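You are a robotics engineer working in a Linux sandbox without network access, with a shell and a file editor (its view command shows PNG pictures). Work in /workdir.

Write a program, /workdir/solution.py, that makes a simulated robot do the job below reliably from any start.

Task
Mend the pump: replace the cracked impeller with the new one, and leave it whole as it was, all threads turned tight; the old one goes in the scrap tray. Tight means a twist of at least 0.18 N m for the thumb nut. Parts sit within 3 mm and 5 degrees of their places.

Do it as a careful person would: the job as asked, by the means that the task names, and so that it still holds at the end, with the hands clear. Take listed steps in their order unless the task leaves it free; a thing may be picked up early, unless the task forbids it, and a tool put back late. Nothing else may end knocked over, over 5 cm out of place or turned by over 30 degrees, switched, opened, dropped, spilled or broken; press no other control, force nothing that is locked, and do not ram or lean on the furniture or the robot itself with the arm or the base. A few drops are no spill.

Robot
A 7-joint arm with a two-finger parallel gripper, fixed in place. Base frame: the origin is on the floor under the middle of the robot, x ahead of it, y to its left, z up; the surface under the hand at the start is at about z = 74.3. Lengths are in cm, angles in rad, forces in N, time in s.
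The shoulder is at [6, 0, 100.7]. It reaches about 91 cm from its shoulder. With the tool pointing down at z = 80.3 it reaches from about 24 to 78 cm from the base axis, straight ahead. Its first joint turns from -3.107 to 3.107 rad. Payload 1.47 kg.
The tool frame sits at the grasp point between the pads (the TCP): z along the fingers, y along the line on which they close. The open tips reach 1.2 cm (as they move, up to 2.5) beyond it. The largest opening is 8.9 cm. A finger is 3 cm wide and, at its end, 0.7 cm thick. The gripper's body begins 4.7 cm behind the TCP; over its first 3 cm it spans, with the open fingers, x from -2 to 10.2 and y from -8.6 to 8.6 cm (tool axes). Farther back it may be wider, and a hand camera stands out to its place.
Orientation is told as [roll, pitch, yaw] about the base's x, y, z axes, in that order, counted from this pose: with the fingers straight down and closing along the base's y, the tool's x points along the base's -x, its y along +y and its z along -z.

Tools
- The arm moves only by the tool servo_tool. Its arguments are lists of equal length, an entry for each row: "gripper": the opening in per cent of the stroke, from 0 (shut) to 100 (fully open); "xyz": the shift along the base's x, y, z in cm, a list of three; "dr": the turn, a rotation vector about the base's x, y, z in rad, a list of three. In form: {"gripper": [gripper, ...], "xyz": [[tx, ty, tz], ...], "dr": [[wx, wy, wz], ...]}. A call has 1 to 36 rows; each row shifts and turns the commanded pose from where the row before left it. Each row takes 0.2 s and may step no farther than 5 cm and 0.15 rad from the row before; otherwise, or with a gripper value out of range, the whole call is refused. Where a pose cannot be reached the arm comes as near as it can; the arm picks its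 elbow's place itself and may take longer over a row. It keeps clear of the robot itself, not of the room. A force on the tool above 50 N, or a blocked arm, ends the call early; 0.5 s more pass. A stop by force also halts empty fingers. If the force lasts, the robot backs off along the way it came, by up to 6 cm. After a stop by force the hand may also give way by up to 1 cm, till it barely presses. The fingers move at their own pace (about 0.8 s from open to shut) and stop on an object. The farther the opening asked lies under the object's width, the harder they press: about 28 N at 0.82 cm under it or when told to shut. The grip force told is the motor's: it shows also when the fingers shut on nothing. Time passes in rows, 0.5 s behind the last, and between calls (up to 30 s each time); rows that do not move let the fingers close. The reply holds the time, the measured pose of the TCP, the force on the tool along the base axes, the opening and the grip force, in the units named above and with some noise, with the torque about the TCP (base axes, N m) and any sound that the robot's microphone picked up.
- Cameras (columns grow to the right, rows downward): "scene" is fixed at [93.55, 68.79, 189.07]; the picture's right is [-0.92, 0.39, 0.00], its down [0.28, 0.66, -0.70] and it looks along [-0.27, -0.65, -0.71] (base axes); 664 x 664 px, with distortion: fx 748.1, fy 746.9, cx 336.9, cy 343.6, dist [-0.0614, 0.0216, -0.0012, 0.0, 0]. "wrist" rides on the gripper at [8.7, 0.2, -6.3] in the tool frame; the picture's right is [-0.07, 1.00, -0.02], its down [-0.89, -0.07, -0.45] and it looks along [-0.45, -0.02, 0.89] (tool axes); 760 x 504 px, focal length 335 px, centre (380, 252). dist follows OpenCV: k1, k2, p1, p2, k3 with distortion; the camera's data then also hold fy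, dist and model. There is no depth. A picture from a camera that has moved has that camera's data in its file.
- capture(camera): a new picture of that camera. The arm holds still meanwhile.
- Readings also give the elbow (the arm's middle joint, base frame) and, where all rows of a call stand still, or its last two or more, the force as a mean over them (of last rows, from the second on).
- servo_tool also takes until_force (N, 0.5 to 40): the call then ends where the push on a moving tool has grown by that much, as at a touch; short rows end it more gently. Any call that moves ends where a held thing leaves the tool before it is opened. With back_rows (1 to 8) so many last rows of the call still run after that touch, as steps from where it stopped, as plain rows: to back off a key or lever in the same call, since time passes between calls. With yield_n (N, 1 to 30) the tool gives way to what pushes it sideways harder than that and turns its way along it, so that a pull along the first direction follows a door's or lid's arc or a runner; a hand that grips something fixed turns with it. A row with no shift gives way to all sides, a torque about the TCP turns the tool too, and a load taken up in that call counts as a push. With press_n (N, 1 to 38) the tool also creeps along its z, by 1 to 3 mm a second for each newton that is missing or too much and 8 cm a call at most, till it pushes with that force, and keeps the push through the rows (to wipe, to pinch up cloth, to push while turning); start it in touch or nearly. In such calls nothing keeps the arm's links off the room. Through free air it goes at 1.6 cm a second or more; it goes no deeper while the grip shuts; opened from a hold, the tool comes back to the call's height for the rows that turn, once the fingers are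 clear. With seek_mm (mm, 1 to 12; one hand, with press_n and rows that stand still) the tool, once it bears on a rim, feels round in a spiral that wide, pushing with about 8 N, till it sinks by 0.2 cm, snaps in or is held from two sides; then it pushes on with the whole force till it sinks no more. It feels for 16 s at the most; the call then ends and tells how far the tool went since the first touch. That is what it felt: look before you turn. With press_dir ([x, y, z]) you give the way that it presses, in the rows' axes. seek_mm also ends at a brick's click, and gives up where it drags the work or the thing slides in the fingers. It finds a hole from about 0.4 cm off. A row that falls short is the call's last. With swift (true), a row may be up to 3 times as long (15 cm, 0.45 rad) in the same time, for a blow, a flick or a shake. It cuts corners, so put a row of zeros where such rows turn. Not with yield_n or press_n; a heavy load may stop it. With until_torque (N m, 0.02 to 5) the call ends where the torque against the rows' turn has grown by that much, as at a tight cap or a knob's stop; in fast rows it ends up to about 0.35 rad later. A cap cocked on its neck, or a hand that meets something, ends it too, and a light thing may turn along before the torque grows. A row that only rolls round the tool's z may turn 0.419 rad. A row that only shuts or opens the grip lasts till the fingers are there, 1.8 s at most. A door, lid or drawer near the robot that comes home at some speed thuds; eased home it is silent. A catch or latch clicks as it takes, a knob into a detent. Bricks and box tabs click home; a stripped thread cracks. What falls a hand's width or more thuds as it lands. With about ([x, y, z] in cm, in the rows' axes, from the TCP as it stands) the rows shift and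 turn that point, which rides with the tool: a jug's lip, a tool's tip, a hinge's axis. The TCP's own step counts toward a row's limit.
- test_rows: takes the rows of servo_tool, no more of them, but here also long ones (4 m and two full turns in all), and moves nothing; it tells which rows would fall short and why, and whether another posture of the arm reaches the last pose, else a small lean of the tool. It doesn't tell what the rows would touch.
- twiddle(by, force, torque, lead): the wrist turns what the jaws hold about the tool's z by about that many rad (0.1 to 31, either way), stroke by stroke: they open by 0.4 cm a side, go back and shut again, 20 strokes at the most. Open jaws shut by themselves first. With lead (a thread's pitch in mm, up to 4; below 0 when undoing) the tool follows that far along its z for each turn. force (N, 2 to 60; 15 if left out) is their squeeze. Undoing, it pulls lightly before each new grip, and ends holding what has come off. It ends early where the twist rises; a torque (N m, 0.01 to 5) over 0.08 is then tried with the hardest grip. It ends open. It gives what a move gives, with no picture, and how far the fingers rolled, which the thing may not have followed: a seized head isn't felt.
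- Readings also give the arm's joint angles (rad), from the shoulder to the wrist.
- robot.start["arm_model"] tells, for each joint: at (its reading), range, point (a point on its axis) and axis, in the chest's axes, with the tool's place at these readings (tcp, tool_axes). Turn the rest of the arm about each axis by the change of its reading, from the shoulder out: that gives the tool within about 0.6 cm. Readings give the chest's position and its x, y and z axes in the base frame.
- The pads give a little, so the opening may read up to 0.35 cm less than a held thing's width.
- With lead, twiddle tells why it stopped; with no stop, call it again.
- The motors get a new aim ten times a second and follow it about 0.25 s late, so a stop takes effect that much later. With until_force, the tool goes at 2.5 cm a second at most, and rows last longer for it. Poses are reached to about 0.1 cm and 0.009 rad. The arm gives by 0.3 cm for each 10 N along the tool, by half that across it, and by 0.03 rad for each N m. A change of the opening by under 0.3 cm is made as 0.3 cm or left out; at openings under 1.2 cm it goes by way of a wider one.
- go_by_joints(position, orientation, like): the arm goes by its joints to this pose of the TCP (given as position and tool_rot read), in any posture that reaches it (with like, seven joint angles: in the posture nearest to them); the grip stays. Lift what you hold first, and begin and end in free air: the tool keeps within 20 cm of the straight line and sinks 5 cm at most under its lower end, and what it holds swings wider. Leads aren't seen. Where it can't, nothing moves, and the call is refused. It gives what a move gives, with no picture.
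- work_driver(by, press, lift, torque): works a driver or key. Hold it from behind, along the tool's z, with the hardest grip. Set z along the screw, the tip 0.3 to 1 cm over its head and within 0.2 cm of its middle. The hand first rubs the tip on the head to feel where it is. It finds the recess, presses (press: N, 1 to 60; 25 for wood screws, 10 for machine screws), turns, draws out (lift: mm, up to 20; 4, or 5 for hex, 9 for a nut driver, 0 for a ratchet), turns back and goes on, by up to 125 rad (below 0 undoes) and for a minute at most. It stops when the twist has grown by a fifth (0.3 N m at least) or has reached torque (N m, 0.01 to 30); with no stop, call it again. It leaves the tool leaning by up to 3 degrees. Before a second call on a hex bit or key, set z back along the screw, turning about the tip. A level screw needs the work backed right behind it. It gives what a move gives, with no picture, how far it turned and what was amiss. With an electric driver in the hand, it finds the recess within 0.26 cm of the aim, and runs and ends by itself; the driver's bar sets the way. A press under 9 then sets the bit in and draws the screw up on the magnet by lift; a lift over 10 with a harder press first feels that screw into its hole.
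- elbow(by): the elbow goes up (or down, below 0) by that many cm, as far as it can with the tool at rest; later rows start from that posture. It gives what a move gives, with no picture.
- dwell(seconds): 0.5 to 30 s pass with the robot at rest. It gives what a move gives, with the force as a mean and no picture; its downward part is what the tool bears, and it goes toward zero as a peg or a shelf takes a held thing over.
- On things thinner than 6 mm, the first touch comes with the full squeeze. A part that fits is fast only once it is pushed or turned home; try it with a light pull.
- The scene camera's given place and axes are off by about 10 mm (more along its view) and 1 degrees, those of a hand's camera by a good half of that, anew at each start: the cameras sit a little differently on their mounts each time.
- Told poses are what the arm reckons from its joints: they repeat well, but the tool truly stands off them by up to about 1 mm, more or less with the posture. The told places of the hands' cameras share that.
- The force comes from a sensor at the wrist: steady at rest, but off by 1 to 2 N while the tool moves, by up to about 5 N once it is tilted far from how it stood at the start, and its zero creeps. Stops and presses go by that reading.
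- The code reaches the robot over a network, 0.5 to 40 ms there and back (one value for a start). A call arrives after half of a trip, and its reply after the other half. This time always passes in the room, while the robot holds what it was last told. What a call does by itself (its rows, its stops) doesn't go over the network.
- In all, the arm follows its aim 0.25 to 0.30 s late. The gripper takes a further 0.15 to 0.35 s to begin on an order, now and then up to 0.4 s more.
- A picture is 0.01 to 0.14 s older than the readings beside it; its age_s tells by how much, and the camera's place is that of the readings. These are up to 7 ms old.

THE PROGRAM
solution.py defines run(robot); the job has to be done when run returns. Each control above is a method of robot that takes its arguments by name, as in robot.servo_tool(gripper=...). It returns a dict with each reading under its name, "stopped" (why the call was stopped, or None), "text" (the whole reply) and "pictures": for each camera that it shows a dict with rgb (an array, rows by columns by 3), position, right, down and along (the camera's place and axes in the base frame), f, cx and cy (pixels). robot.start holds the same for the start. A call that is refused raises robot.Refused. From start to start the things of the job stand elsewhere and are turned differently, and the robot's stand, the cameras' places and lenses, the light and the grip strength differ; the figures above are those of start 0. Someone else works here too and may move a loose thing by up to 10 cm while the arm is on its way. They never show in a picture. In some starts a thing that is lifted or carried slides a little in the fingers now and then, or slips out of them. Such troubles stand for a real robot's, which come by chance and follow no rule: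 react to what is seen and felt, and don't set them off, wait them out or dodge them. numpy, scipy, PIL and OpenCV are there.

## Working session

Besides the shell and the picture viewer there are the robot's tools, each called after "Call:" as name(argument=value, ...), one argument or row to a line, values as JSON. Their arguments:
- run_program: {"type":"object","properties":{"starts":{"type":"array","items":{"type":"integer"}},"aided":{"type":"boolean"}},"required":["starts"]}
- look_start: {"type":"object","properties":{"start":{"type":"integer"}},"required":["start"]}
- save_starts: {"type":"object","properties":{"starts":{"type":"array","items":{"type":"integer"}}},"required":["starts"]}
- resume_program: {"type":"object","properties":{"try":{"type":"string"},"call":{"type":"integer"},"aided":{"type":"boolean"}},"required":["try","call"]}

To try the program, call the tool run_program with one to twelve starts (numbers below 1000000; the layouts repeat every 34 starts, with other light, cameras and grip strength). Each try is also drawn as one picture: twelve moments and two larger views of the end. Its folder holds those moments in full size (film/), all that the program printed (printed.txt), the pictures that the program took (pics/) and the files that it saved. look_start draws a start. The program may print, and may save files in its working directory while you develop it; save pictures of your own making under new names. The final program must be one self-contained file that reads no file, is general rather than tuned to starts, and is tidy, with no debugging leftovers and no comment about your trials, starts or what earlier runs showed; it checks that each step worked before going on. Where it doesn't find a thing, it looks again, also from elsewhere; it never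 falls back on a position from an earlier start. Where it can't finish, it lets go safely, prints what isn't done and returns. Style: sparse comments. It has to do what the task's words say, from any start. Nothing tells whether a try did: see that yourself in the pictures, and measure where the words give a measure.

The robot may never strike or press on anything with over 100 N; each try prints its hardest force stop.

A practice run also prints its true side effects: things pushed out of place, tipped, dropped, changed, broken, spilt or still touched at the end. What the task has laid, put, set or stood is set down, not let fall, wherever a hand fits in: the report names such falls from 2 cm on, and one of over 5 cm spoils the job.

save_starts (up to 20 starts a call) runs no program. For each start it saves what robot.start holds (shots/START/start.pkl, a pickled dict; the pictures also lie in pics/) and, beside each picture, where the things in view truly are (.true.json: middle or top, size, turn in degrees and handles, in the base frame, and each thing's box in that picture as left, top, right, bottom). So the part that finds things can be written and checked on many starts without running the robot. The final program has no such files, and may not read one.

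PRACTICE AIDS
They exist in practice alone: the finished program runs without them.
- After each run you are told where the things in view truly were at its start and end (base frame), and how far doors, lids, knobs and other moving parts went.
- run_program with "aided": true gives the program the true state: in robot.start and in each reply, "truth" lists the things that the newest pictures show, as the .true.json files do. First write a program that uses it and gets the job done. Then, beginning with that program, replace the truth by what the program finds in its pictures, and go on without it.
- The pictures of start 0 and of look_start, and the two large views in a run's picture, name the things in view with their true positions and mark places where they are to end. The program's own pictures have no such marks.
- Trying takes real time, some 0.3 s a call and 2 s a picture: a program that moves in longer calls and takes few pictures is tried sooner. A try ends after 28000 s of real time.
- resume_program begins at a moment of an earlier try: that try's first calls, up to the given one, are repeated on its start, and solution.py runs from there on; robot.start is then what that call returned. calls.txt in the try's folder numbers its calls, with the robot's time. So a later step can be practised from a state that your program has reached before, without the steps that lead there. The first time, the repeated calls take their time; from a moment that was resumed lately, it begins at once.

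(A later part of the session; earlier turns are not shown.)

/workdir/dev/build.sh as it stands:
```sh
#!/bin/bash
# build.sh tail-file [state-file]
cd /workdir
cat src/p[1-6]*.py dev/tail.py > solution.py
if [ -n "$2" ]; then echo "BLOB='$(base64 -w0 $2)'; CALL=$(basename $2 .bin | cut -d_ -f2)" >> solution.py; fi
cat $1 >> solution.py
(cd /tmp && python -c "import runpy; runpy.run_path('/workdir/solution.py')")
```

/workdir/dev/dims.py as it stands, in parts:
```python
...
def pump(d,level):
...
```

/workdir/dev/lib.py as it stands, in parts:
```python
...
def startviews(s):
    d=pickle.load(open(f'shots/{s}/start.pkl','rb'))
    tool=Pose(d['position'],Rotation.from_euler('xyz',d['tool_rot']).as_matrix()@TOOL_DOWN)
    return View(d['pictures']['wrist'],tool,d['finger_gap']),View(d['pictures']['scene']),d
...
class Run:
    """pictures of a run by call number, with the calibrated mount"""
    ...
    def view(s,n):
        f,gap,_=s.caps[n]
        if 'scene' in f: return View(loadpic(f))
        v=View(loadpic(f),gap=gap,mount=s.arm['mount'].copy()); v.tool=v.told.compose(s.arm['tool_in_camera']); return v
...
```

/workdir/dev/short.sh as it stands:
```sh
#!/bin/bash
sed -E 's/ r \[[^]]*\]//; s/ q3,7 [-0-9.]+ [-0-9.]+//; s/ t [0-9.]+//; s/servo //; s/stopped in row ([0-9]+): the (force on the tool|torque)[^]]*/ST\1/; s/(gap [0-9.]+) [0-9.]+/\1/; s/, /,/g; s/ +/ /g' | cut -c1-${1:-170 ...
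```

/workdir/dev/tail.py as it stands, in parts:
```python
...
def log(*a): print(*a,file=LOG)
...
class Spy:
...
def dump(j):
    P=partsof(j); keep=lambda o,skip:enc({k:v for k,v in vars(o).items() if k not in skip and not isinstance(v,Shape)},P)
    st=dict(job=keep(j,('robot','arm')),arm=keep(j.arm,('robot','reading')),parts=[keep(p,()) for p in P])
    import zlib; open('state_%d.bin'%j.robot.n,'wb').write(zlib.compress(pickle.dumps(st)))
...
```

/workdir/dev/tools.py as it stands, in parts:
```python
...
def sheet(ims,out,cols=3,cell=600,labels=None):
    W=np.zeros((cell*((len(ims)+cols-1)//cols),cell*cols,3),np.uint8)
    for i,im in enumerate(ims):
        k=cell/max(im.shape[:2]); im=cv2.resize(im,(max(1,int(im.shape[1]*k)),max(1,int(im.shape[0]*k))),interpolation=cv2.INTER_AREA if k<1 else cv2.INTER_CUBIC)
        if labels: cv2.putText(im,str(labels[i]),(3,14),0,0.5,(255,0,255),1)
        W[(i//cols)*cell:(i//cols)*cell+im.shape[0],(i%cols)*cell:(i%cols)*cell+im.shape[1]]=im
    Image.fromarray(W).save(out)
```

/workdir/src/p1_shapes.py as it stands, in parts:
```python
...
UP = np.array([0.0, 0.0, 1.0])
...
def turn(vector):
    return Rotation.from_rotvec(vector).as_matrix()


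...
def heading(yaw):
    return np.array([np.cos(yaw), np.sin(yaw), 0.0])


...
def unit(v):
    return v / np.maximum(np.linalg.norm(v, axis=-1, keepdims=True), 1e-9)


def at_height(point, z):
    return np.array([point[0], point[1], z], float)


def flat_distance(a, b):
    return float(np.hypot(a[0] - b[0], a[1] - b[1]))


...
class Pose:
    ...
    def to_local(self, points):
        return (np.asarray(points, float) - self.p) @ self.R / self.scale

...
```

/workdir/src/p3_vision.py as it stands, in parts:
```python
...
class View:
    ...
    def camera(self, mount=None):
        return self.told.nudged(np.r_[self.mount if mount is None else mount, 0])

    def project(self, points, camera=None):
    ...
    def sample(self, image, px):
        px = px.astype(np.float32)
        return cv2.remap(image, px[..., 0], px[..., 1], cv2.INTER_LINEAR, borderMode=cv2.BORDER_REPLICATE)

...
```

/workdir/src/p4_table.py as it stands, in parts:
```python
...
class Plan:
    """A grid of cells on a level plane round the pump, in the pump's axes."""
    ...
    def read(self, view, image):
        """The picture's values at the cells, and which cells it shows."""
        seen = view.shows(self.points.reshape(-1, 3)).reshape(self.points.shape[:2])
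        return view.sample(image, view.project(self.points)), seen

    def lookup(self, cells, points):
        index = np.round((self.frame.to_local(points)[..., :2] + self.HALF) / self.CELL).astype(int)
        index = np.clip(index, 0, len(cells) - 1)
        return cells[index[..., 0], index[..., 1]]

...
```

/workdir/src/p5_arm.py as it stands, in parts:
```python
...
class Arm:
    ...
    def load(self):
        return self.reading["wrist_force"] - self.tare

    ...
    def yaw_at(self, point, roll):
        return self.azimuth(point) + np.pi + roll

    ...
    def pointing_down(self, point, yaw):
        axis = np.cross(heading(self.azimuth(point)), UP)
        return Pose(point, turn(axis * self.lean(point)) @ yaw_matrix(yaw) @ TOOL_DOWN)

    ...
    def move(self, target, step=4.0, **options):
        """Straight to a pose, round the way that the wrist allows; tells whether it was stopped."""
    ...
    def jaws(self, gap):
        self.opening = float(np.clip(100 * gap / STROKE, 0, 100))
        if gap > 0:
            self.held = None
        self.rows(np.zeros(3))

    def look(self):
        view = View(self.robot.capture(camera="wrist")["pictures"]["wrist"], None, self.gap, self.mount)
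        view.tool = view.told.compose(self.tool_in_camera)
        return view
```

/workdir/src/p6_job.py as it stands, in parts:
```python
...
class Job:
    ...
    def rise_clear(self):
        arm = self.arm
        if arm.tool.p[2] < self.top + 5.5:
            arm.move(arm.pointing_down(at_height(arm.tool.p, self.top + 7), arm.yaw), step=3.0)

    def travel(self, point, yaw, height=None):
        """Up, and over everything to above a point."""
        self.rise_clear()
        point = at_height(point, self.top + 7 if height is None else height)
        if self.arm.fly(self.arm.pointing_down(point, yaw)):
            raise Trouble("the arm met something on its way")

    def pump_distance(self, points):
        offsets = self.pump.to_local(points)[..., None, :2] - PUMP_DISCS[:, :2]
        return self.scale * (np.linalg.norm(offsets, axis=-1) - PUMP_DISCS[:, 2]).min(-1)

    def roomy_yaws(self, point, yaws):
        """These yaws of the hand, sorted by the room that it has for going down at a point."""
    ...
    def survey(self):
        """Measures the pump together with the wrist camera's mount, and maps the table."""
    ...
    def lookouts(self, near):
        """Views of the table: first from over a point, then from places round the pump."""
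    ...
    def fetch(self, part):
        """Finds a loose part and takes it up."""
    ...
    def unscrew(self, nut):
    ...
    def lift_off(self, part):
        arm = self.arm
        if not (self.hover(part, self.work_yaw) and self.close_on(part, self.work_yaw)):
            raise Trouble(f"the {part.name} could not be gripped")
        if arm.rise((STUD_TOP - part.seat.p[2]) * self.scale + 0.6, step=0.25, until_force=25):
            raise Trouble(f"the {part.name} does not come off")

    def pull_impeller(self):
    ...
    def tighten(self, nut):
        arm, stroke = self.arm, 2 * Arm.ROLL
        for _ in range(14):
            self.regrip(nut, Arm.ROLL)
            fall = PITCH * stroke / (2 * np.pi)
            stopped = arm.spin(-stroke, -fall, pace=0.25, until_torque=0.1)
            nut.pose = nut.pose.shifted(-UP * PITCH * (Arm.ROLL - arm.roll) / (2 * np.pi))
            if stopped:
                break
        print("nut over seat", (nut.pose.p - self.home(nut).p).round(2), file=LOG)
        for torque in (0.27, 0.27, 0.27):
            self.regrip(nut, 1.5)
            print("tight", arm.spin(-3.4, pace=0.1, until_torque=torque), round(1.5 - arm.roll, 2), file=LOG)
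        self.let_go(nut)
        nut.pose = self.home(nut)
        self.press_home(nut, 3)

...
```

View /workdir/v/a.png

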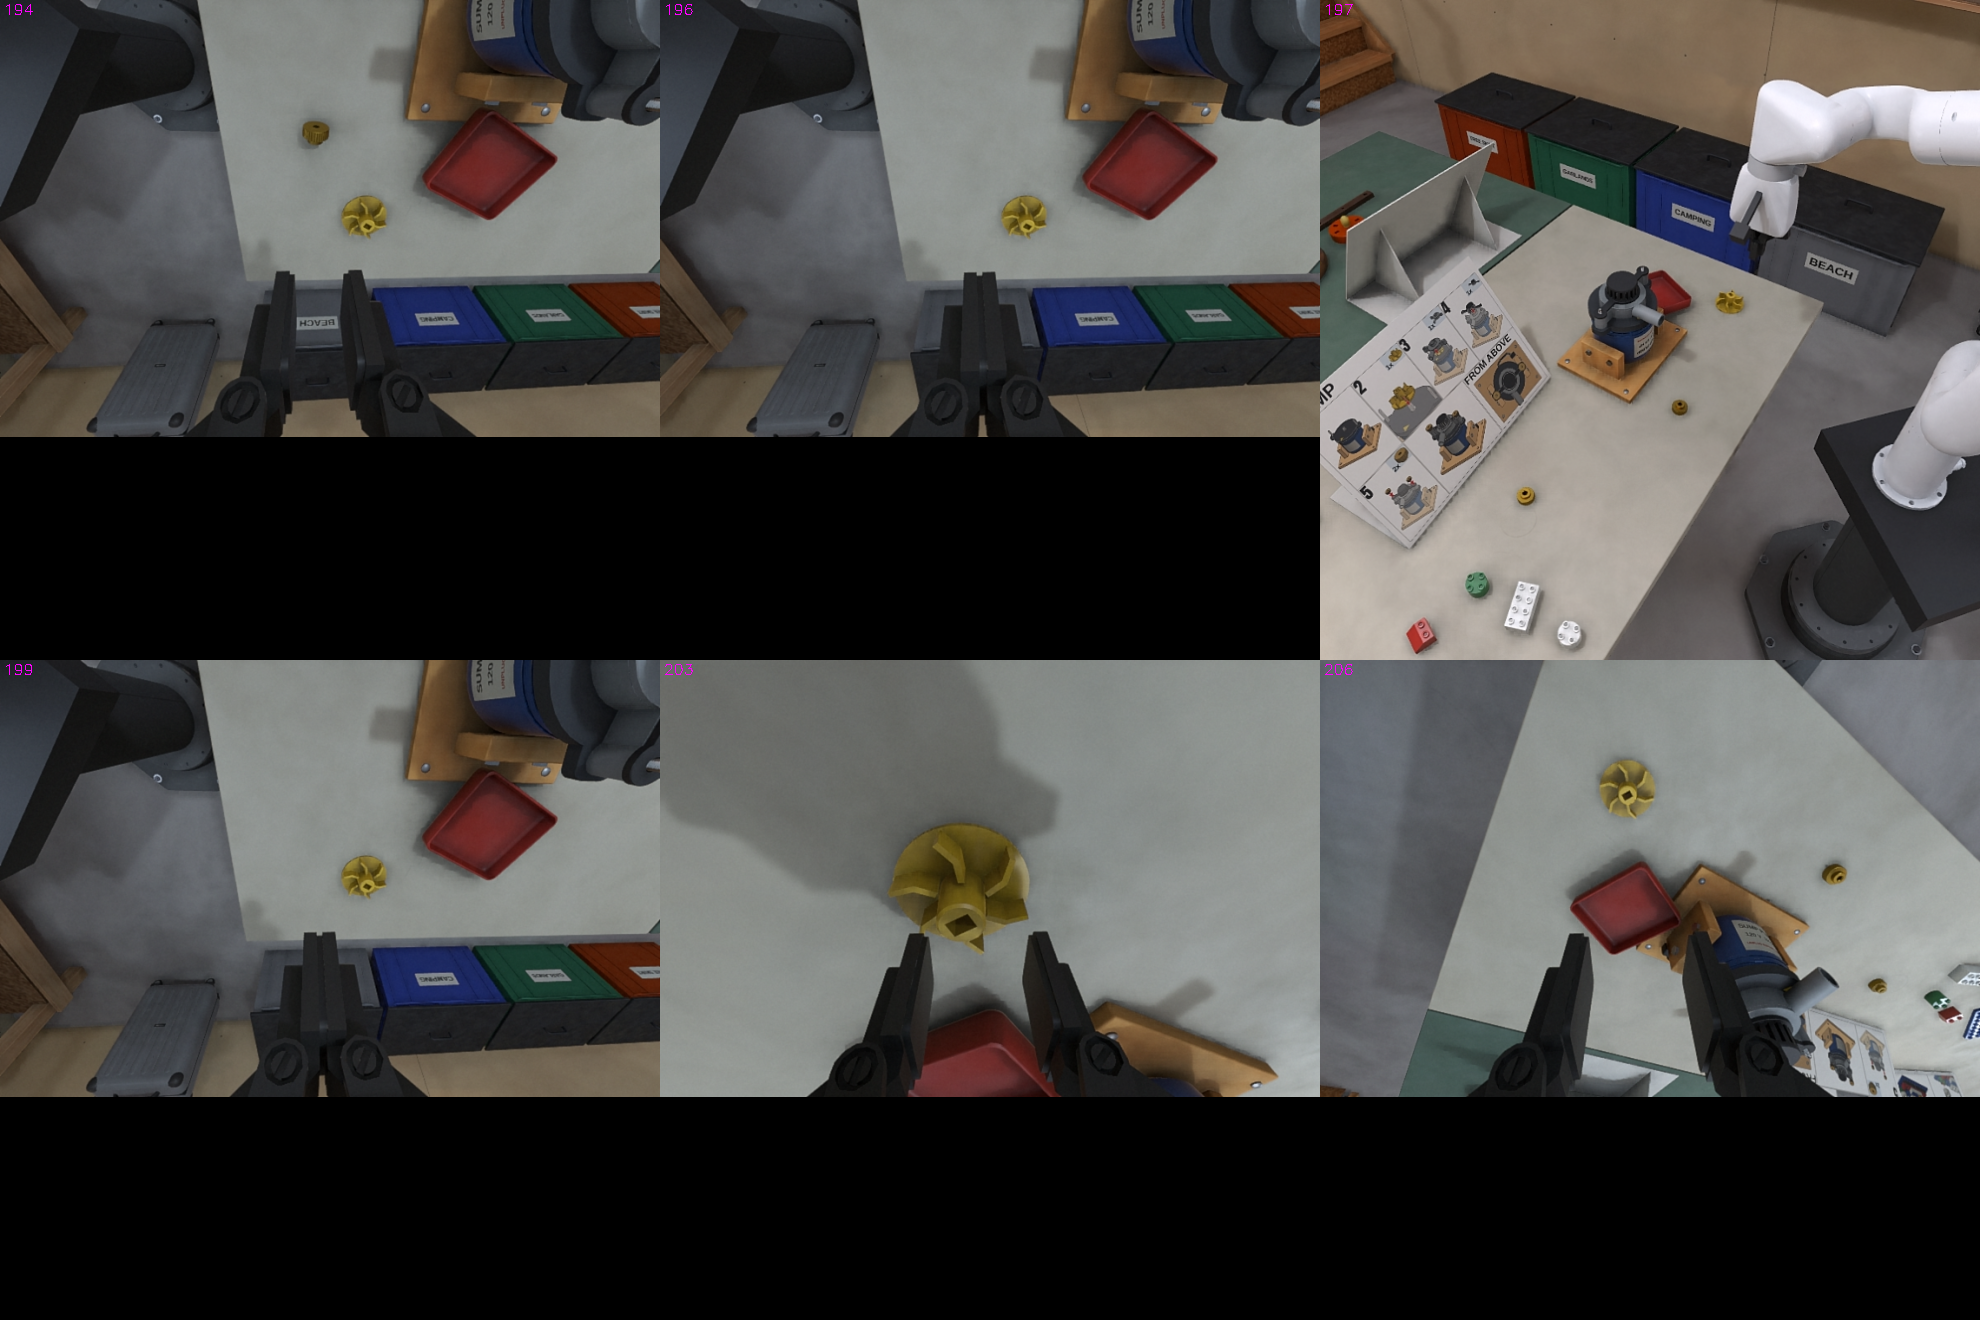

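```bash
cd /workdir && cat dev/t7.py; cat > /tmp/a.py <<'E'
exec(open('dev/lib.py').read())
ims=[];L=[]
for s in (3,5,7,13,10,11,12,14,15,16,17,18):
    r=Run(20,s); plan=Plan(r.pump); _,sc,_=startviews(s)
    xs=np.arange(120,-10,-0.4); ys=np.arange(55,-75,-0.4)
    P=np.dstack([*np.meshgrid(xs,ys,indexing='ij'),np.full((len(xs),len(ys)),r.pump.p[2])])
    im=sc.sample(sc.rgb,sc.project(P)).copy()
    b=plan.lookup(np.pad(r.job['bare'][1:-1,1:-1],1),P); im[b]=im[b]*0.7+np.array([0,70,0])
    px=lambda p:(int((55-p[1])/0.4),int((120-p[0])/0.4))
    for k,(p,y) in r.job['spots'].items(): cv2.circle(im,px(p),4 if k>1 else 12,(255,0,0),1)
    cv2.circle(im,px([6,0]),int(72/0.4),(0,0,255),1); cv2.circle(im,px(r.pump.p),15,(255,255,0),1)
    ims.append(im);L.append(s)
sheet(ims,'v/a.png',cols=4,cell=400,labels=L)
E
python /tmp/a.py
```

```text
exec(open('dev/lib.py').read())
ims=[];lab=[]
for s in (1,3):
    r=Run(17,s)
    for n in r.find('thumb nut'):
        if (s==1 and 78<n<345) or (s==3 and n>146):
            v=r.view(n); l=r.caps[n][2]
            if 'None' in l: l=r.lines[r.lines.index(l)+1]
            p=parsepose(l)
            if not p: print(s,n,l); continue
            if 'grip' in l: p=v.tool.compose(HANDF.compose(p))
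            c=v.project(p.p+UP).astype(int); h=int(2.6*v.focal[0]/v.camera().to_local(p.p)[2])
            ims.append(v.rgb[max(c[1]-h,0):c[1]+h,c[0]-h:c[0]+h].copy()); lab.append((s,n))
sheet(ims,'v/a.png',5,260,lab)
```

View /workdir/v/a.png

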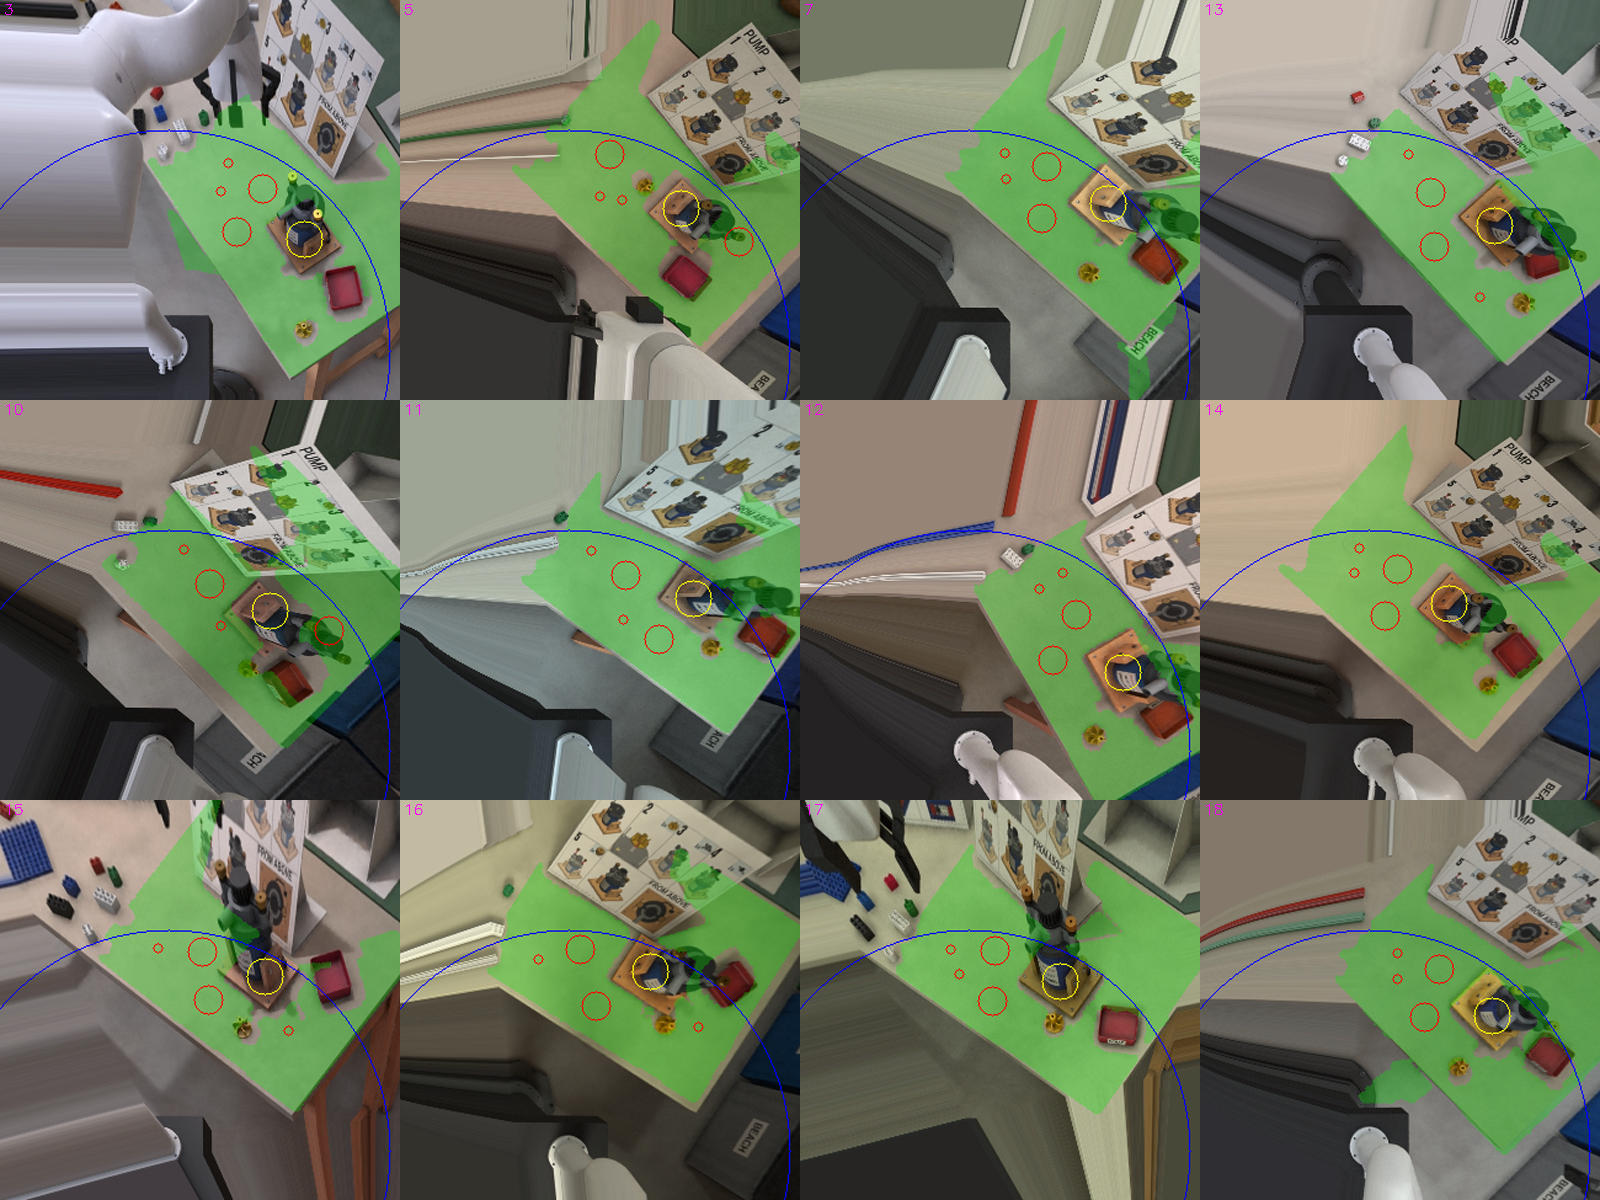

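```bash
cd /workdir && for d in runs/020_* runs/017_*; do grep -h "^tight\|^nut over\|^pressed\|^nut touch" $d/log.txt | sed -E 's/thumb nut/nut/; s/new impeller/imp/; s/tight //; s/nut over seat/seat/; s/pressed /P:/; s/ +/ /g' | tr '\n' ';' | cut -c1-330; echo " $d"; done | grep seat; grep -rh -i "twiddle" runs/*/printed.txt runs/*/calls.txt 2>/dev/null | cut -c1-420 | head -12
```

```text
P:imp 0.09;P:strainer 0.01;nut touch [ 0.01 0.01 -0.19];seat [0. 0. 0.03];True 0.14;True 0.15;True 0.19;P:nut 0.03;nut touch [ 0.04 -0.03 -0.23];seat [0. 0. 0.];True 0.26;True 0.3;True 0.33;P:nut 0.02;
P:imp -0.04;P:strainer 0.02;nut touch [ 0.01 -0. -0.12];seat [0. 0. 0.07];True 0.12;True 0.12;True 0.16;P:nut 0.02;nut touch [ 0.03 -0.05 -0.15];seat [0. 0. 0.04];True 0.33;True 0.22;True 0.23;P:nut 0.04;
P:imp 0.0;P:strainer 0.03;nut touch [ 0. 0.02 -0.13];seat [0. 0. 0.04];True 0.26;True 0.27;True 0.28;P:nut 0.03;nut touch [ 0.02 -0.03 -0.14];seat [0. 0. 0.02];True 0.51;True 0.04;True 0.06;P:nut 0.06;
P:imp -0.07;P:strainer 0.0;nut touch [ 0.02 -0.03 -0.15];seat [0. 0. 0.05];True 0.24;True 0.24;True 0.24;P:nut 0.0;nut touch [-0.02 0.02 -0.08];seat [0. 0. 0.12];True 0.07;True 0.12;True 0.16;P:nut 0.01;
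P:imp -0.04;P:strainer 0.1;nut touch [-0.05 0.01 -0.12];seat [0. 0. 0.04];True 0.33;True 0.36;True 0.4;P:nut 0.02;nut touch [-0.04 -0.03 -0.21];seat [ 0. 0. -0.09];True 0.44;True 0.03;True 0.04;P:nut 0.01;
P:imp -0.06;P:strainer 0.01;nut touch [-0.03 0.01 -0.07];seat [0. 0. 0.06];True 0.27;True 0.29;True 0.33;P:nut -0.01;nut touch [-0.01 -0.03 -0.12];seat [0. 0. 0.02];True 0.05;True 0.04;True 0.04;P:nut 0.02;
P:imp 0.0;P:strainer 0.01;nut touch [ 0.03 -0.05 -0.1 ];seat [ 0. 0. -0.05];True 0.05;True 0.11;True 0.12;P:nut 0.03;nut touch [-0.02 -0.01 -0.21];seat [ 0. 0. -0.18];True 0.52;True 0.06;True 0.08;P:nut 0.03;
P:imp -0.05;P:strainer 0.01;nut touch [-0.05 0.01 -0.13];seat [0. 0. 0.02];True 0.29;True 0.3;True 0.33;P:nut 0.03;nut touch [-0.05 0.01 -0.13];seat [ 0. 0. -0.02];True 0.25;True 0.26;True 0.29;P:nut 0.03;
P:imp -0.05;P:strainer 0.01;nut touch [-0.06 0.05 -0.54];seat [ 0. 0. -0.48];True 0.11;True 0.14;True 0.18;P:nut 0.02;nut touch [ 0.01 -0.03 -0.16];seat [ 0. 0. -0.06];True 0.37;True 0.05;True 0.06;P:nut 0.01;
P:imp -0.01;P:strainer 0.03;nut touch [-0.01 -0.02 -0.17];seat [0. 0. 0.01];True 0.28;True 0.34;True 0.39;P:nut 0.04;nut touch [-0. -0.05 -0.2 ];seat [ 0. 0. -0.];True 0.49;True 0.01;True 0.04;P:nut 0.04;
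P:imp -0.06;P:strainer 0.01;nut touch [-0.05 0.01 -0.08];seat [ 0. 0. -0.];True 0.04;True 0.05;True 0.09;P:nut 0.04;nut touch [ 0.01 -0. 0.04];seat [ 0. 0. -0.01];True 0.04;True 0.06;True 0.06;P:nut 0.03;
P:imp -0.06;P:strainer 0.0;nut touch [-0.05 0.12 -0.13];nut touch [ 0.08 -0.04 -0.25];seat [ 0. 0. -0.01];True 0.6;True 0.11;True 0.13;P:nut 0.03;nut touch [ 0.08 -0.08 -0.21];
P:imp -0.04;P:strainer -0.01;nut touch [ 0.03 0.03 -0.27];seat [0. 0. 0.04];True 0.26;True 0.26;True 0.24;P:nut 0.02;nut touch [ 0.03 -0.02 -0.34];seat [ 0. 0. -0.02];True 0.16;True 0.05;True 0.04;P:nut 0.01;
P:imp -0.03;P:strainer -0.01;nut touch [-0.05 0.03 0. ];seat [0. 0. 0.06];True 0.23;True 0.22;True 0.23;P:nut 0.04;nut touch [ 0.04 -0.09 -0.07];seat [ 0. 0. -0.02];True 0.34;True 0.03;True 0.41;P:nut 0.01;
twiddle t 72.8 p [55.42, -34.62, 92.84] r [0.005, -0.002, -2.156] F [0.2, -0.2, 0.2] T [0.03, 0.03, 0.0] gap 4.05 0.1 q7 -1.55 stop None
twiddle t 106.6 p [55.44, -34.6, 92.93] r [0.005, 0.002, -2.15] F [0.3, 0.0, 0.2] T [0.01, 0.06, 0.0] gap 4.05 0.1 q7 -1.576 stop None
twiddle t 140.7 p [55.46, -34.57, 93.03] r [0.002, 0.005, -2.153] F [0.2, -0.2, 0.1] T [0.04, 0.03, 0.01] gap 4.05 0.0 q7 -1.585 stop None
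twiddle t 174.6 p [55.45, -34.61, 93.21] r [-0.005, 0.011, -2.161] F [-0.1, 0.1, 0.2] T [0.01, -0.03, 0.01] gap 3.95 0.1 q7 -1.588 stop None
twiddle t 208.4 p [55.42, -34.65, 93.29] r [-0.016, 0.009, -2.157] F [-0.2, 0.1, 0.1] T [-0.02, -0.04, 0.01] gap 4.05 0.1 q7 -1.592 stop None
twiddle t 244.0 p [55.51, -34.63, 93.46] r [-0.028, 0.006, -2.163] F [0.1, 0.2, 0.1] T [-0.02, 0.02, 0.01] gap 3.95 0.1 q7 -1.587 stop None
twiddle t 279.8 p [55.53, -34.57, 93.57] r [-0.025, 0.004, -2.168] F [0.1, 0.2, -0.1] T [-0.01, 0.01, 0.02] gap 4.05 0.0 q7 -1.578 stop None
twiddle t 318.1 p [55.51, -34.59, 93.61] r [-0.021, -0.005, -2.189] F [0.3, 0.0, -0.2] T [0.01, 0.04, 0.0] gap 4.12 0.0 q7 -1.555 stop None
twiddle t 354.6 p [55.48, -34.59, 93.66] r [-0.014, -0.012, -2.206] F [0.1, 0.3, -0.2] T [-0.03, 0.03, 0.0] gap 4.12 0.1 q7 -1.534 stop None
twiddle t 390.9 p [55.52, -34.54, 93.7] r [-0.012, -0.014, -2.224] F [0.1, 0.0, -0.3] T [0.01, 0.04, 0.01] gap 4.12 0.0 q7 -1.515 stop None
twiddle t 428.1 p [55.5, -34.54, 93.76] r [-0.005, -0.021, -2.257] F [0.3, 0.2, -0.1] T [-0.03, 0.05, 0.0] gap 4.12 0.0 q7 -1.48 stop None
29 72.8 s twiddle
```

```bash
cd /workdir && awk '/^> start_nut/{c++} c==2' runs/020_start12/log.txt | dev/short.sh 175 | sed -n '1,24p;44,75p'; tail -8 runs/020_start11/log.txt | cut -c1-250
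```

```text
> start_nut thumb nut @ 409
 #410 8 [0.0,0.0,20.81,-0.0] p [58.58,-22.89,98.6] F [-0.2,0.0,-0.7] T 0.0 gap 2.72 
 #411 go_by 0 {'sition': [25.52,-53.61,98.63]} p [25.47,-53.66,98.59] F [0.0,-0.1,-0.5] T 0.0 gap 2.72 
 #412 3 [0.06,0.07,-4.64,-0.0] {'_force': 5} p [25.6,-53.56,93.99] F [-0.3,0.0,-0.5] T -0.01 gap 2.72 
 #413 capture
< grip thumb nut True in hand <[-0.16,0.04,-2.73] yaw -30.0 tilt 1.4 s 1.079>
 #414 2 [-0.09,-0.14,-0.87,-0.0] p [25.49,-53.68,93.12] F [-0.2,-0.2,-0.5] T 0.0 gap 2.72 
 #415 12 [0.0,0.0,-1.2,0.0] {'_force': 3} p [25.54,-53.75,92.67] F [0.9,-1.0,0.3] T 0.0 gap 2.72 ['ST6]
nut touch [ 0.03 -0.05 -0.15]
 #416 1 [0.0,0.0,-0.2,0.0] p [25.54,-53.75,92.67] F [1.5,-0.3,2.9] T -0.01 gap 2.72 
 #417 36 [0.0,0.0,-0.1,-5.2] {'about': [0.02,0.09,-2.74],'torque': 0.12} p [25.61,-53.69,92.57] F [2.0,-1.9,3.2] T 0.04 gap 2.72 
 #418 1 [0.09,-0.14,0.29,0.0] p [25.61,-53.69,92.57] F [0.9,1.0,-1.9] T -0.01 gap 2.72 
 #419 1 [0.05,-0.03,0.24,0.0] p [25.62,-53.69,92.58] F [-1.1,0.8,-9.8] T 0.04 gap 2.72 
 #420 1 [-0.09,0.19,-0.61,0.0] p [25.61,-53.68,92.58] F [-1.1,3.6,-1.6] T 0.03 gap 2.72 
 #421 1 [-0.05,0.15,-0.14,0.0] p [25.61,-53.67,92.58] F [0.7,-2.9,1.6] T 0.04 gap 2.72 
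 #422 1 [0.04,-0.14,0.18,0.0] p [25.61,-53.68,92.57] F [-0.4,1.0,1.8] T 0.02 gap 2.72 
> tighten thumb nut @ 422
 #423 1 [0.0,0.0,0.0,0.0] p [25.66,-53.67,92.44] F [-0.2,-0.2,0.3] T 0.0 gap 3.84 
 #424 13 [0.0,0.0,0.21,5.2] p [25.59,-53.66,92.67] F [0.4,-0.2,0.1] T -0.01 gap 3.84 
 #425 2 [-0.07,0.05,-0.02,-0.01] p [25.56,-53.57,92.65] F [0.2,-0.1,0.3] T 0.0 gap 3.84 
 #426 1 [0.0,0.0,0.0,0.0] p [25.53,-53.57,92.67] F [-0.6,0.1,0.7] T 0.01 gap 2.75 
 #427 22 [0.0,0.0,-0.09,-5.4] {'torque': 0.1} p [25.49,-53.58,92.58] F [0.1,-1.3,0.3] T -0.02 gap 2.75 
 #428 1 [0.0,0.0,0.0,0.0] p [25.49,-53.6,92.67] F [-0.1,-0.1,0.0] T 0.01 gap 3.84 
 #429 14 [0.0,0.0,-0.11,5.41] p [25.52,-53.62,92.6] F [0.3,-0.5,0.1] T 0.0 gap 3.84 
 #449 1 [0.0,0.0,0.0,0.0] p [25.55,-53.61,92.27] F [-0.3,-0.5,0.0] T 0.0 gap 3.91 
 #450 14 [0.0,0.0,-0.14,5.41] p [25.53,-53.57,92.19] F [0.0,-0.6,0.4] T 0.01 gap 3.91 
 #451 1 [0.0,0.0,0.0,0.0] p [25.55,-53.56,92.18] F [-0.3,-0.5,0.3] T 0.02 gap 2.75 
 #452 22 [0.0,0.0,-0.09,-5.4] {'torque': 0.1} p [25.56,-53.67,92.1] F [0.1,0.0,0.4] T -0.04 gap 2.75 ['ST12]
nut over seat [0. 0. 0.04]
 #453 1 [0.0,0.0,0.0,0.0] p [25.56,-53.67,92.1] F [-0.1,-0.2,0.4] T 0.0 gap 3.88 
 #454 4 [0.0,0.0,-0.02,1.59] p [25.56,-53.66,92.1] F [0.0,-0.4,0.5] T 0.01 gap 3.88 
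 #455 1 [0.0,0.0,0.0,0.0] p [25.54,-53.63,92.1] F [-0.5,1.5,0.5] T 0.03 gap 2.75 
 #456 35 [0.0,0.0,0.0,-3.4] {'torque': 0.27} p [25.54,-53.63,92.09] F [0.4,-0.3,0.2] T -0.1 gap 2.75 ['ST5]
tight True 0.33
 #457 1 [0.0,0.0,0.0,0.0] p [25.53,-53.63,92.09] F [0.2,-0.6,0.2] T 0.01 gap 3.88 
 #458 1 [0.0,0.0,-0.01,0.33] p [25.57,-53.6,92.08] F [0.2,-0.5,0.2] T 0.0 gap 3.88 
 #459 1 [0.0,0.0,0.0,0.0] p [25.56,-53.62,92.08] F [0.4,-1.2,0.5] T -0.03 gap 2.79 
 #460 35 [0.0,0.0,0.0,-3.4] {'torque': 0.27} p [25.6,-53.61,92.02] F [0.8,-0.4,0.3] T -0.14 gap 2.72 ['ST3]
tight True 0.22
 #461 1 [0.0,0.0,0.0,0.0] p [25.6,-53.62,92.03] F [0.3,-0.3,0.1] T 0.0 gap 3.84 
 #462 1 [0.0,0.0,0.05,0.21] p [25.63,-53.61,92.12] F [0.0,-0.2,0.0] T 0.0 gap 3.84 
 #463 2 [-0.11,0.0,-0.04,-0.0] p [25.49,-53.61,92.01] F [-0.1,-0.3,0.2] T -0.01 gap 3.84 
 #464 1 [0.0,0.0,0.0,0.0] p [25.5,-53.64,92.02] F [0.4,-1.6,0.2] T -0.06 gap 2.79 
 #465 35 [0.0,0.0,0.0,-3.4] {'torque': 0.27} p [25.52,-53.64,91.98] F [0.2,-0.1,0.0] T -0.29 gap 2.68 ['ST3]
tight True 0.23
 #466 1 [0.0,0.0,0.0,0.0] p [25.53,-53.63,91.98] F [0.0,-0.3,-0.1] T -0.01 gap 3.8 
 #467 4 [0.0,0.0,2.36,0.0] p [25.53,-53.59,94.41] F [-0.1,-0.2,0.4] T 0.01 gap 3.84 
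> press_home thumb nut 3 @ 467
 #468 1 [0.0,0.0,0.0,0.0] p [25.5,-53.62,94.29] F [0.0,-0.6,0.2] T 0.01 gap 0.0 
 #469 26 [0.0,0.0,-2.5,0.0] {'_force': 3.0} p [25.51,-53.65,93.36] F [-0.1,0.0,0.9] T 0.0 gap 0.0 ['ST13]
pressed thumb nut 0.04
 #470 1 [0.0,0.0,1.5,0.0] p [25.53,-53.59,94.81] F [0.0,-0.1,-0.3] T 0.01 gap 0.0 
 #471 3 [0.0,0.0,3.82,-0.0] p [25.49,-53.59,98.62] F [-0.1,-0.2,0.0] T 0.0 gap 0.0 
  #175 servo 1 [-0.01, -0.0, 0.22, 0.0]  t 349.0 p [55.4, -40.29, 89.86] r [0.012, -0.002, 0.93] F [-2.5, 0.4, -17.8] T 0.0 gap 1.68 27.8 q3,7 -0.021 1.518 
  #176 servo 1 [-0.02, -0.0, 0.21, 0.0]  t 350.5 p [55.49, -40.34, 91.0] r [0.0, -0.002, 0.93] F [-0.3, -0.6, 0.2] T 0.01 gap 1.68 27.6 q3,7 -0.021 1.518 
  #177 servo 1 [0.05, -0.04, 0.25, 0.0]  t 352.1 p [55.54, -40.46, 91.39] r [0.0, -0.002, 0.93] F [-0.4, -0.7, 0.1] T 0.01 gap 1.68 28.1 q3,7 -0.023 1.517 
  #178 servo 7 [0.0, 0.0, 2.0, 0.0]  t 354.0 p [55.55, -40.44, 93.38] r [0.0, -0.002, 0.93] F [-0.6, -0.4, -0.1] T 0.01 gap 1.68 28.2 q3,7 -0.026 1.517 
> scrap cracked impeller @ 178
  #179 servo 3 [0.0, 0.0, 3.34, 0.0]  t 355.2 p [55.55, -40.43, 96.73] r [0.005, 0.004, 0.93] F [-0.5, -0.6, 0.3] T 0.01 gap 1.68 27.6 q3,7 -0.031 1.518 
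  #180 go_by 0  {'sition': [43.05, -61.01, 96.72]} t 356.4 p [43.04, -61.05, 96.73] r [-0.121, 0.007, 0.592] F [-0.3, -0.5, 0.3] T 0.01 gap 1.68 27.8 q3,7 -0.037 1.515 
  #181 capture
```

```bash
cd /workdir && cp -r src src_bak2 && cat > /tmp/a.py <<'E'
exec(open('dev/lib.py').read())
r=Run(20,13); ims=[];L=[]
for n in (208,212,215,219):
    v=r.view(n); p=np.array([40.17,-23.45,74.96]); c=v.project(p+UP*0.8).astype(int); h=int(2.8*v.focal[0]/v.camera().to_local(p)[2])
    ims.append(v.rgb[max(c[1]-h,0):c[1]+h,c[0]-h:c[0]+h].copy()); L.append(n)
for n in list(r.caps)[6:8]+[206,215]:
    v=r.view(n); p=r.pump.p+UP*4; c=v.project(p).astype(int); h=int(15*v.focal[0]/v.camera().to_local(p)[2])
    ims.append(v.rgb[max(c[1]-h,0):c[1]+h,max(c[0]-h,0):c[0]+h].copy()); L.append(n)
sheet(ims,'v/a.png',cols=4,cell=380,labels=L)
E
python /tmp/a.py
```

```text
(no output)
```

View /workdir/v/a.png

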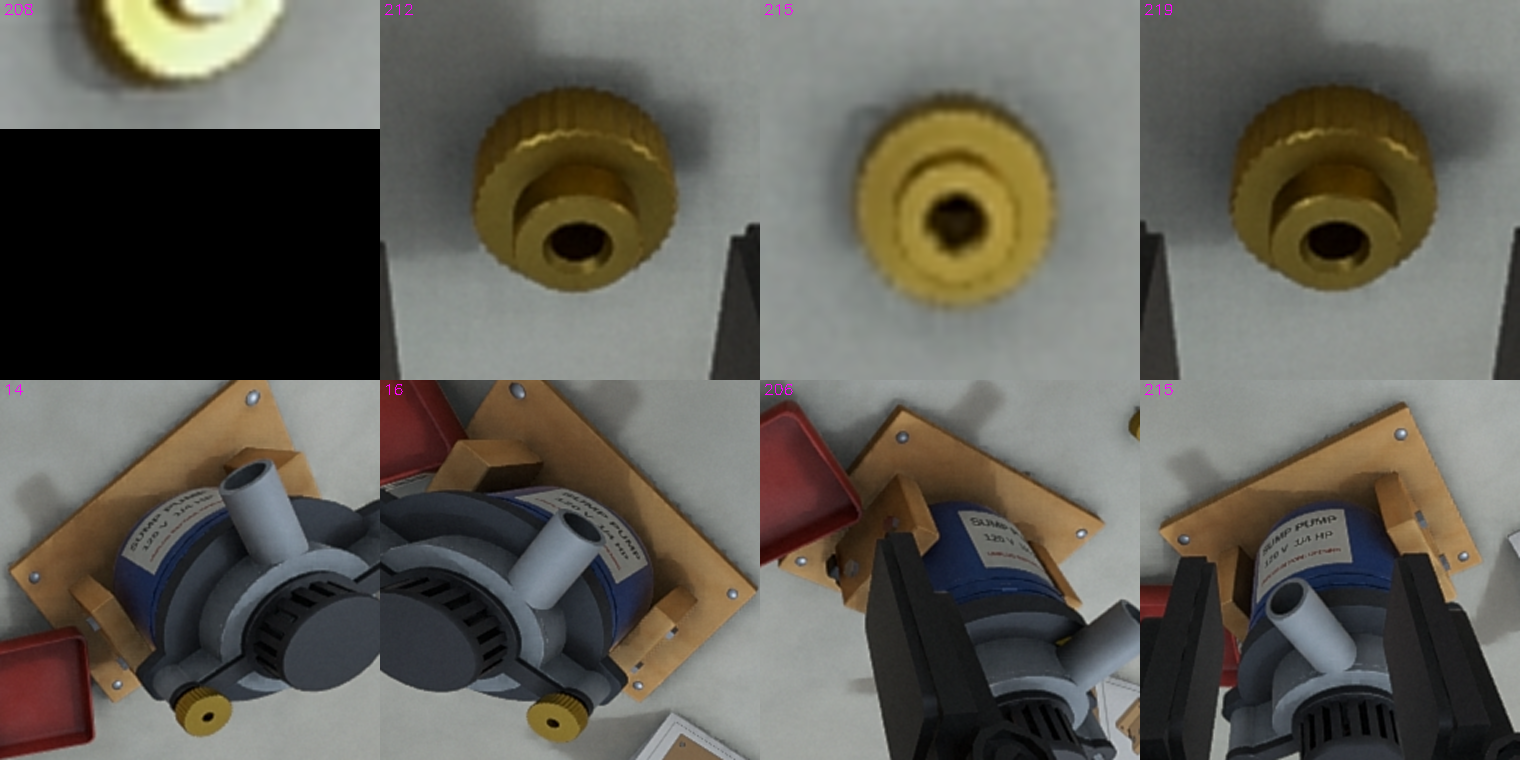

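```bash
cd /workdir && cat > dev/x3.py <<'E'
import json
def run(robot):
    job=Job(Spy(robot)); arm=job.arm; job.survey()
    rng=np.random.default_rng(int(abs(job.pump.p[0])*1000)); drops=[]
    def drop(part):
        p,yaw=job.spots[job.housing if part is not job.strainer else part]
        if part in (job.old,job.new): p=job.spots[job.nuts[0]][0]+(0 if part is job.old else 6)*unit(job.spots[job.strainer][0]-job.spots[job.nuts[0]][0])
        job.travel(p,yaw)
        t=arm.tool; arm.move(Pose(t.p,turn(heading(rng.uniform(0,6.3))*rng.uniform(0.03,0.3))@t.R))
        arm.jaws(8.8); job.robot.dwell(seconds=2); drops.append((part.name,p.tolist()))
    try:
        for nut in job.nuts: job.unscrew(nut); drop(nut)
        job.fetch(job.new); drop(job.new); job.new.pose=None
        for part in (job.strainer,job.housing): job.lift_off(part); drop(part)
        job.pull_impeller(); drop(job.old)
    except Trouble as e: print('TROUBLE',e)
    dump(job); arm.jaws(0); log('LOOKS')
    for v in job.lookouts(None): log('lookout')
    T={}
    p=job.spots[job.housing][0]
    for roll in (-2.1,0,2.1):
        job.travel(p,arm.yaw_at(p,roll),job.table+30)
        for t in job.robot.capture(camera='wrist')['truth']:
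            if 'centre' in t: T[t['name'],tuple(np.round(t['centre']))]=t
        log('round')
    for t in job.robot.capture(camera='scene')['truth']:
        if 'centre' in t: T[t['name'],tuple(np.round(t['centre']))]=t
    out=[]
    for t in T.values():
        c=np.array(t['centre']); out.append(t)
        if not any(k in t['name'] for k in ('nut','impeller','strainer','housing')) or 'goal' in t['name']: continue
        if c[2]<job.table-2 or flat_distance(c,arm.shoulder)>76: continue
        yaw=job.roomy_yaws(c,job.work_yaw+np.arange(12)*np.pi/6)[0]
        try:
            job.travel(c,yaw); arm.look(); log('high',t['name'],t['centre'])
            if job.pump_distance(c)>5.5 and flat_distance(c,arm.shoulder)<68:
                arm.jaws(5); arm.move(arm.pointing_down(at_height(c,job.table+(5.2 if 'nut' in t['name'] else 9)),yaw),until_force=4); arm.look(); log('close',t['name'],t['centre'])
        except (robot.Refused,Trouble) as e: log('refused')
    json.dump(dict(things=out,drops=drops),open('rest.json','w'),default=lambda x:np.asarray(x).tolist()); job.rise_clear(); dump(job)
E
dev/build.sh dev/x3.py && python -c "
import json;print(json.load(open('shots/0/pics/000_scene.true.json'))['things'][:3])"
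```

```text
[{'name': 'new impeller', 'centre': [24.9, -33.9, 75.6], 'size': [6.1, 6.1, 2.7], 'yaw': 53.0, 'tilt': 0, 'foot_top_z': [74.3, 77.0], 'box': [420, 303, 448, 327]}, {'name': 'pump housing', 'centre': [58.3, -28.2, 89.0], 'size': [15.6, 13.1, 3.9], 'yaw': -133.0, 'tilt': 0, 'foot_top_z': [87.1, 91.0], 'box': [268, 302, 334, 359]}, {'name': 'pump strainer', 'centre': [60.0, -29.8, 90.9], 'size': [15.8, 6.3, 2.8], 'yaw': -133.0, 'tilt': 0, 'foot_top_z': [89.5, 92.3], 'box': [270, 299, 309, 350]}]
```

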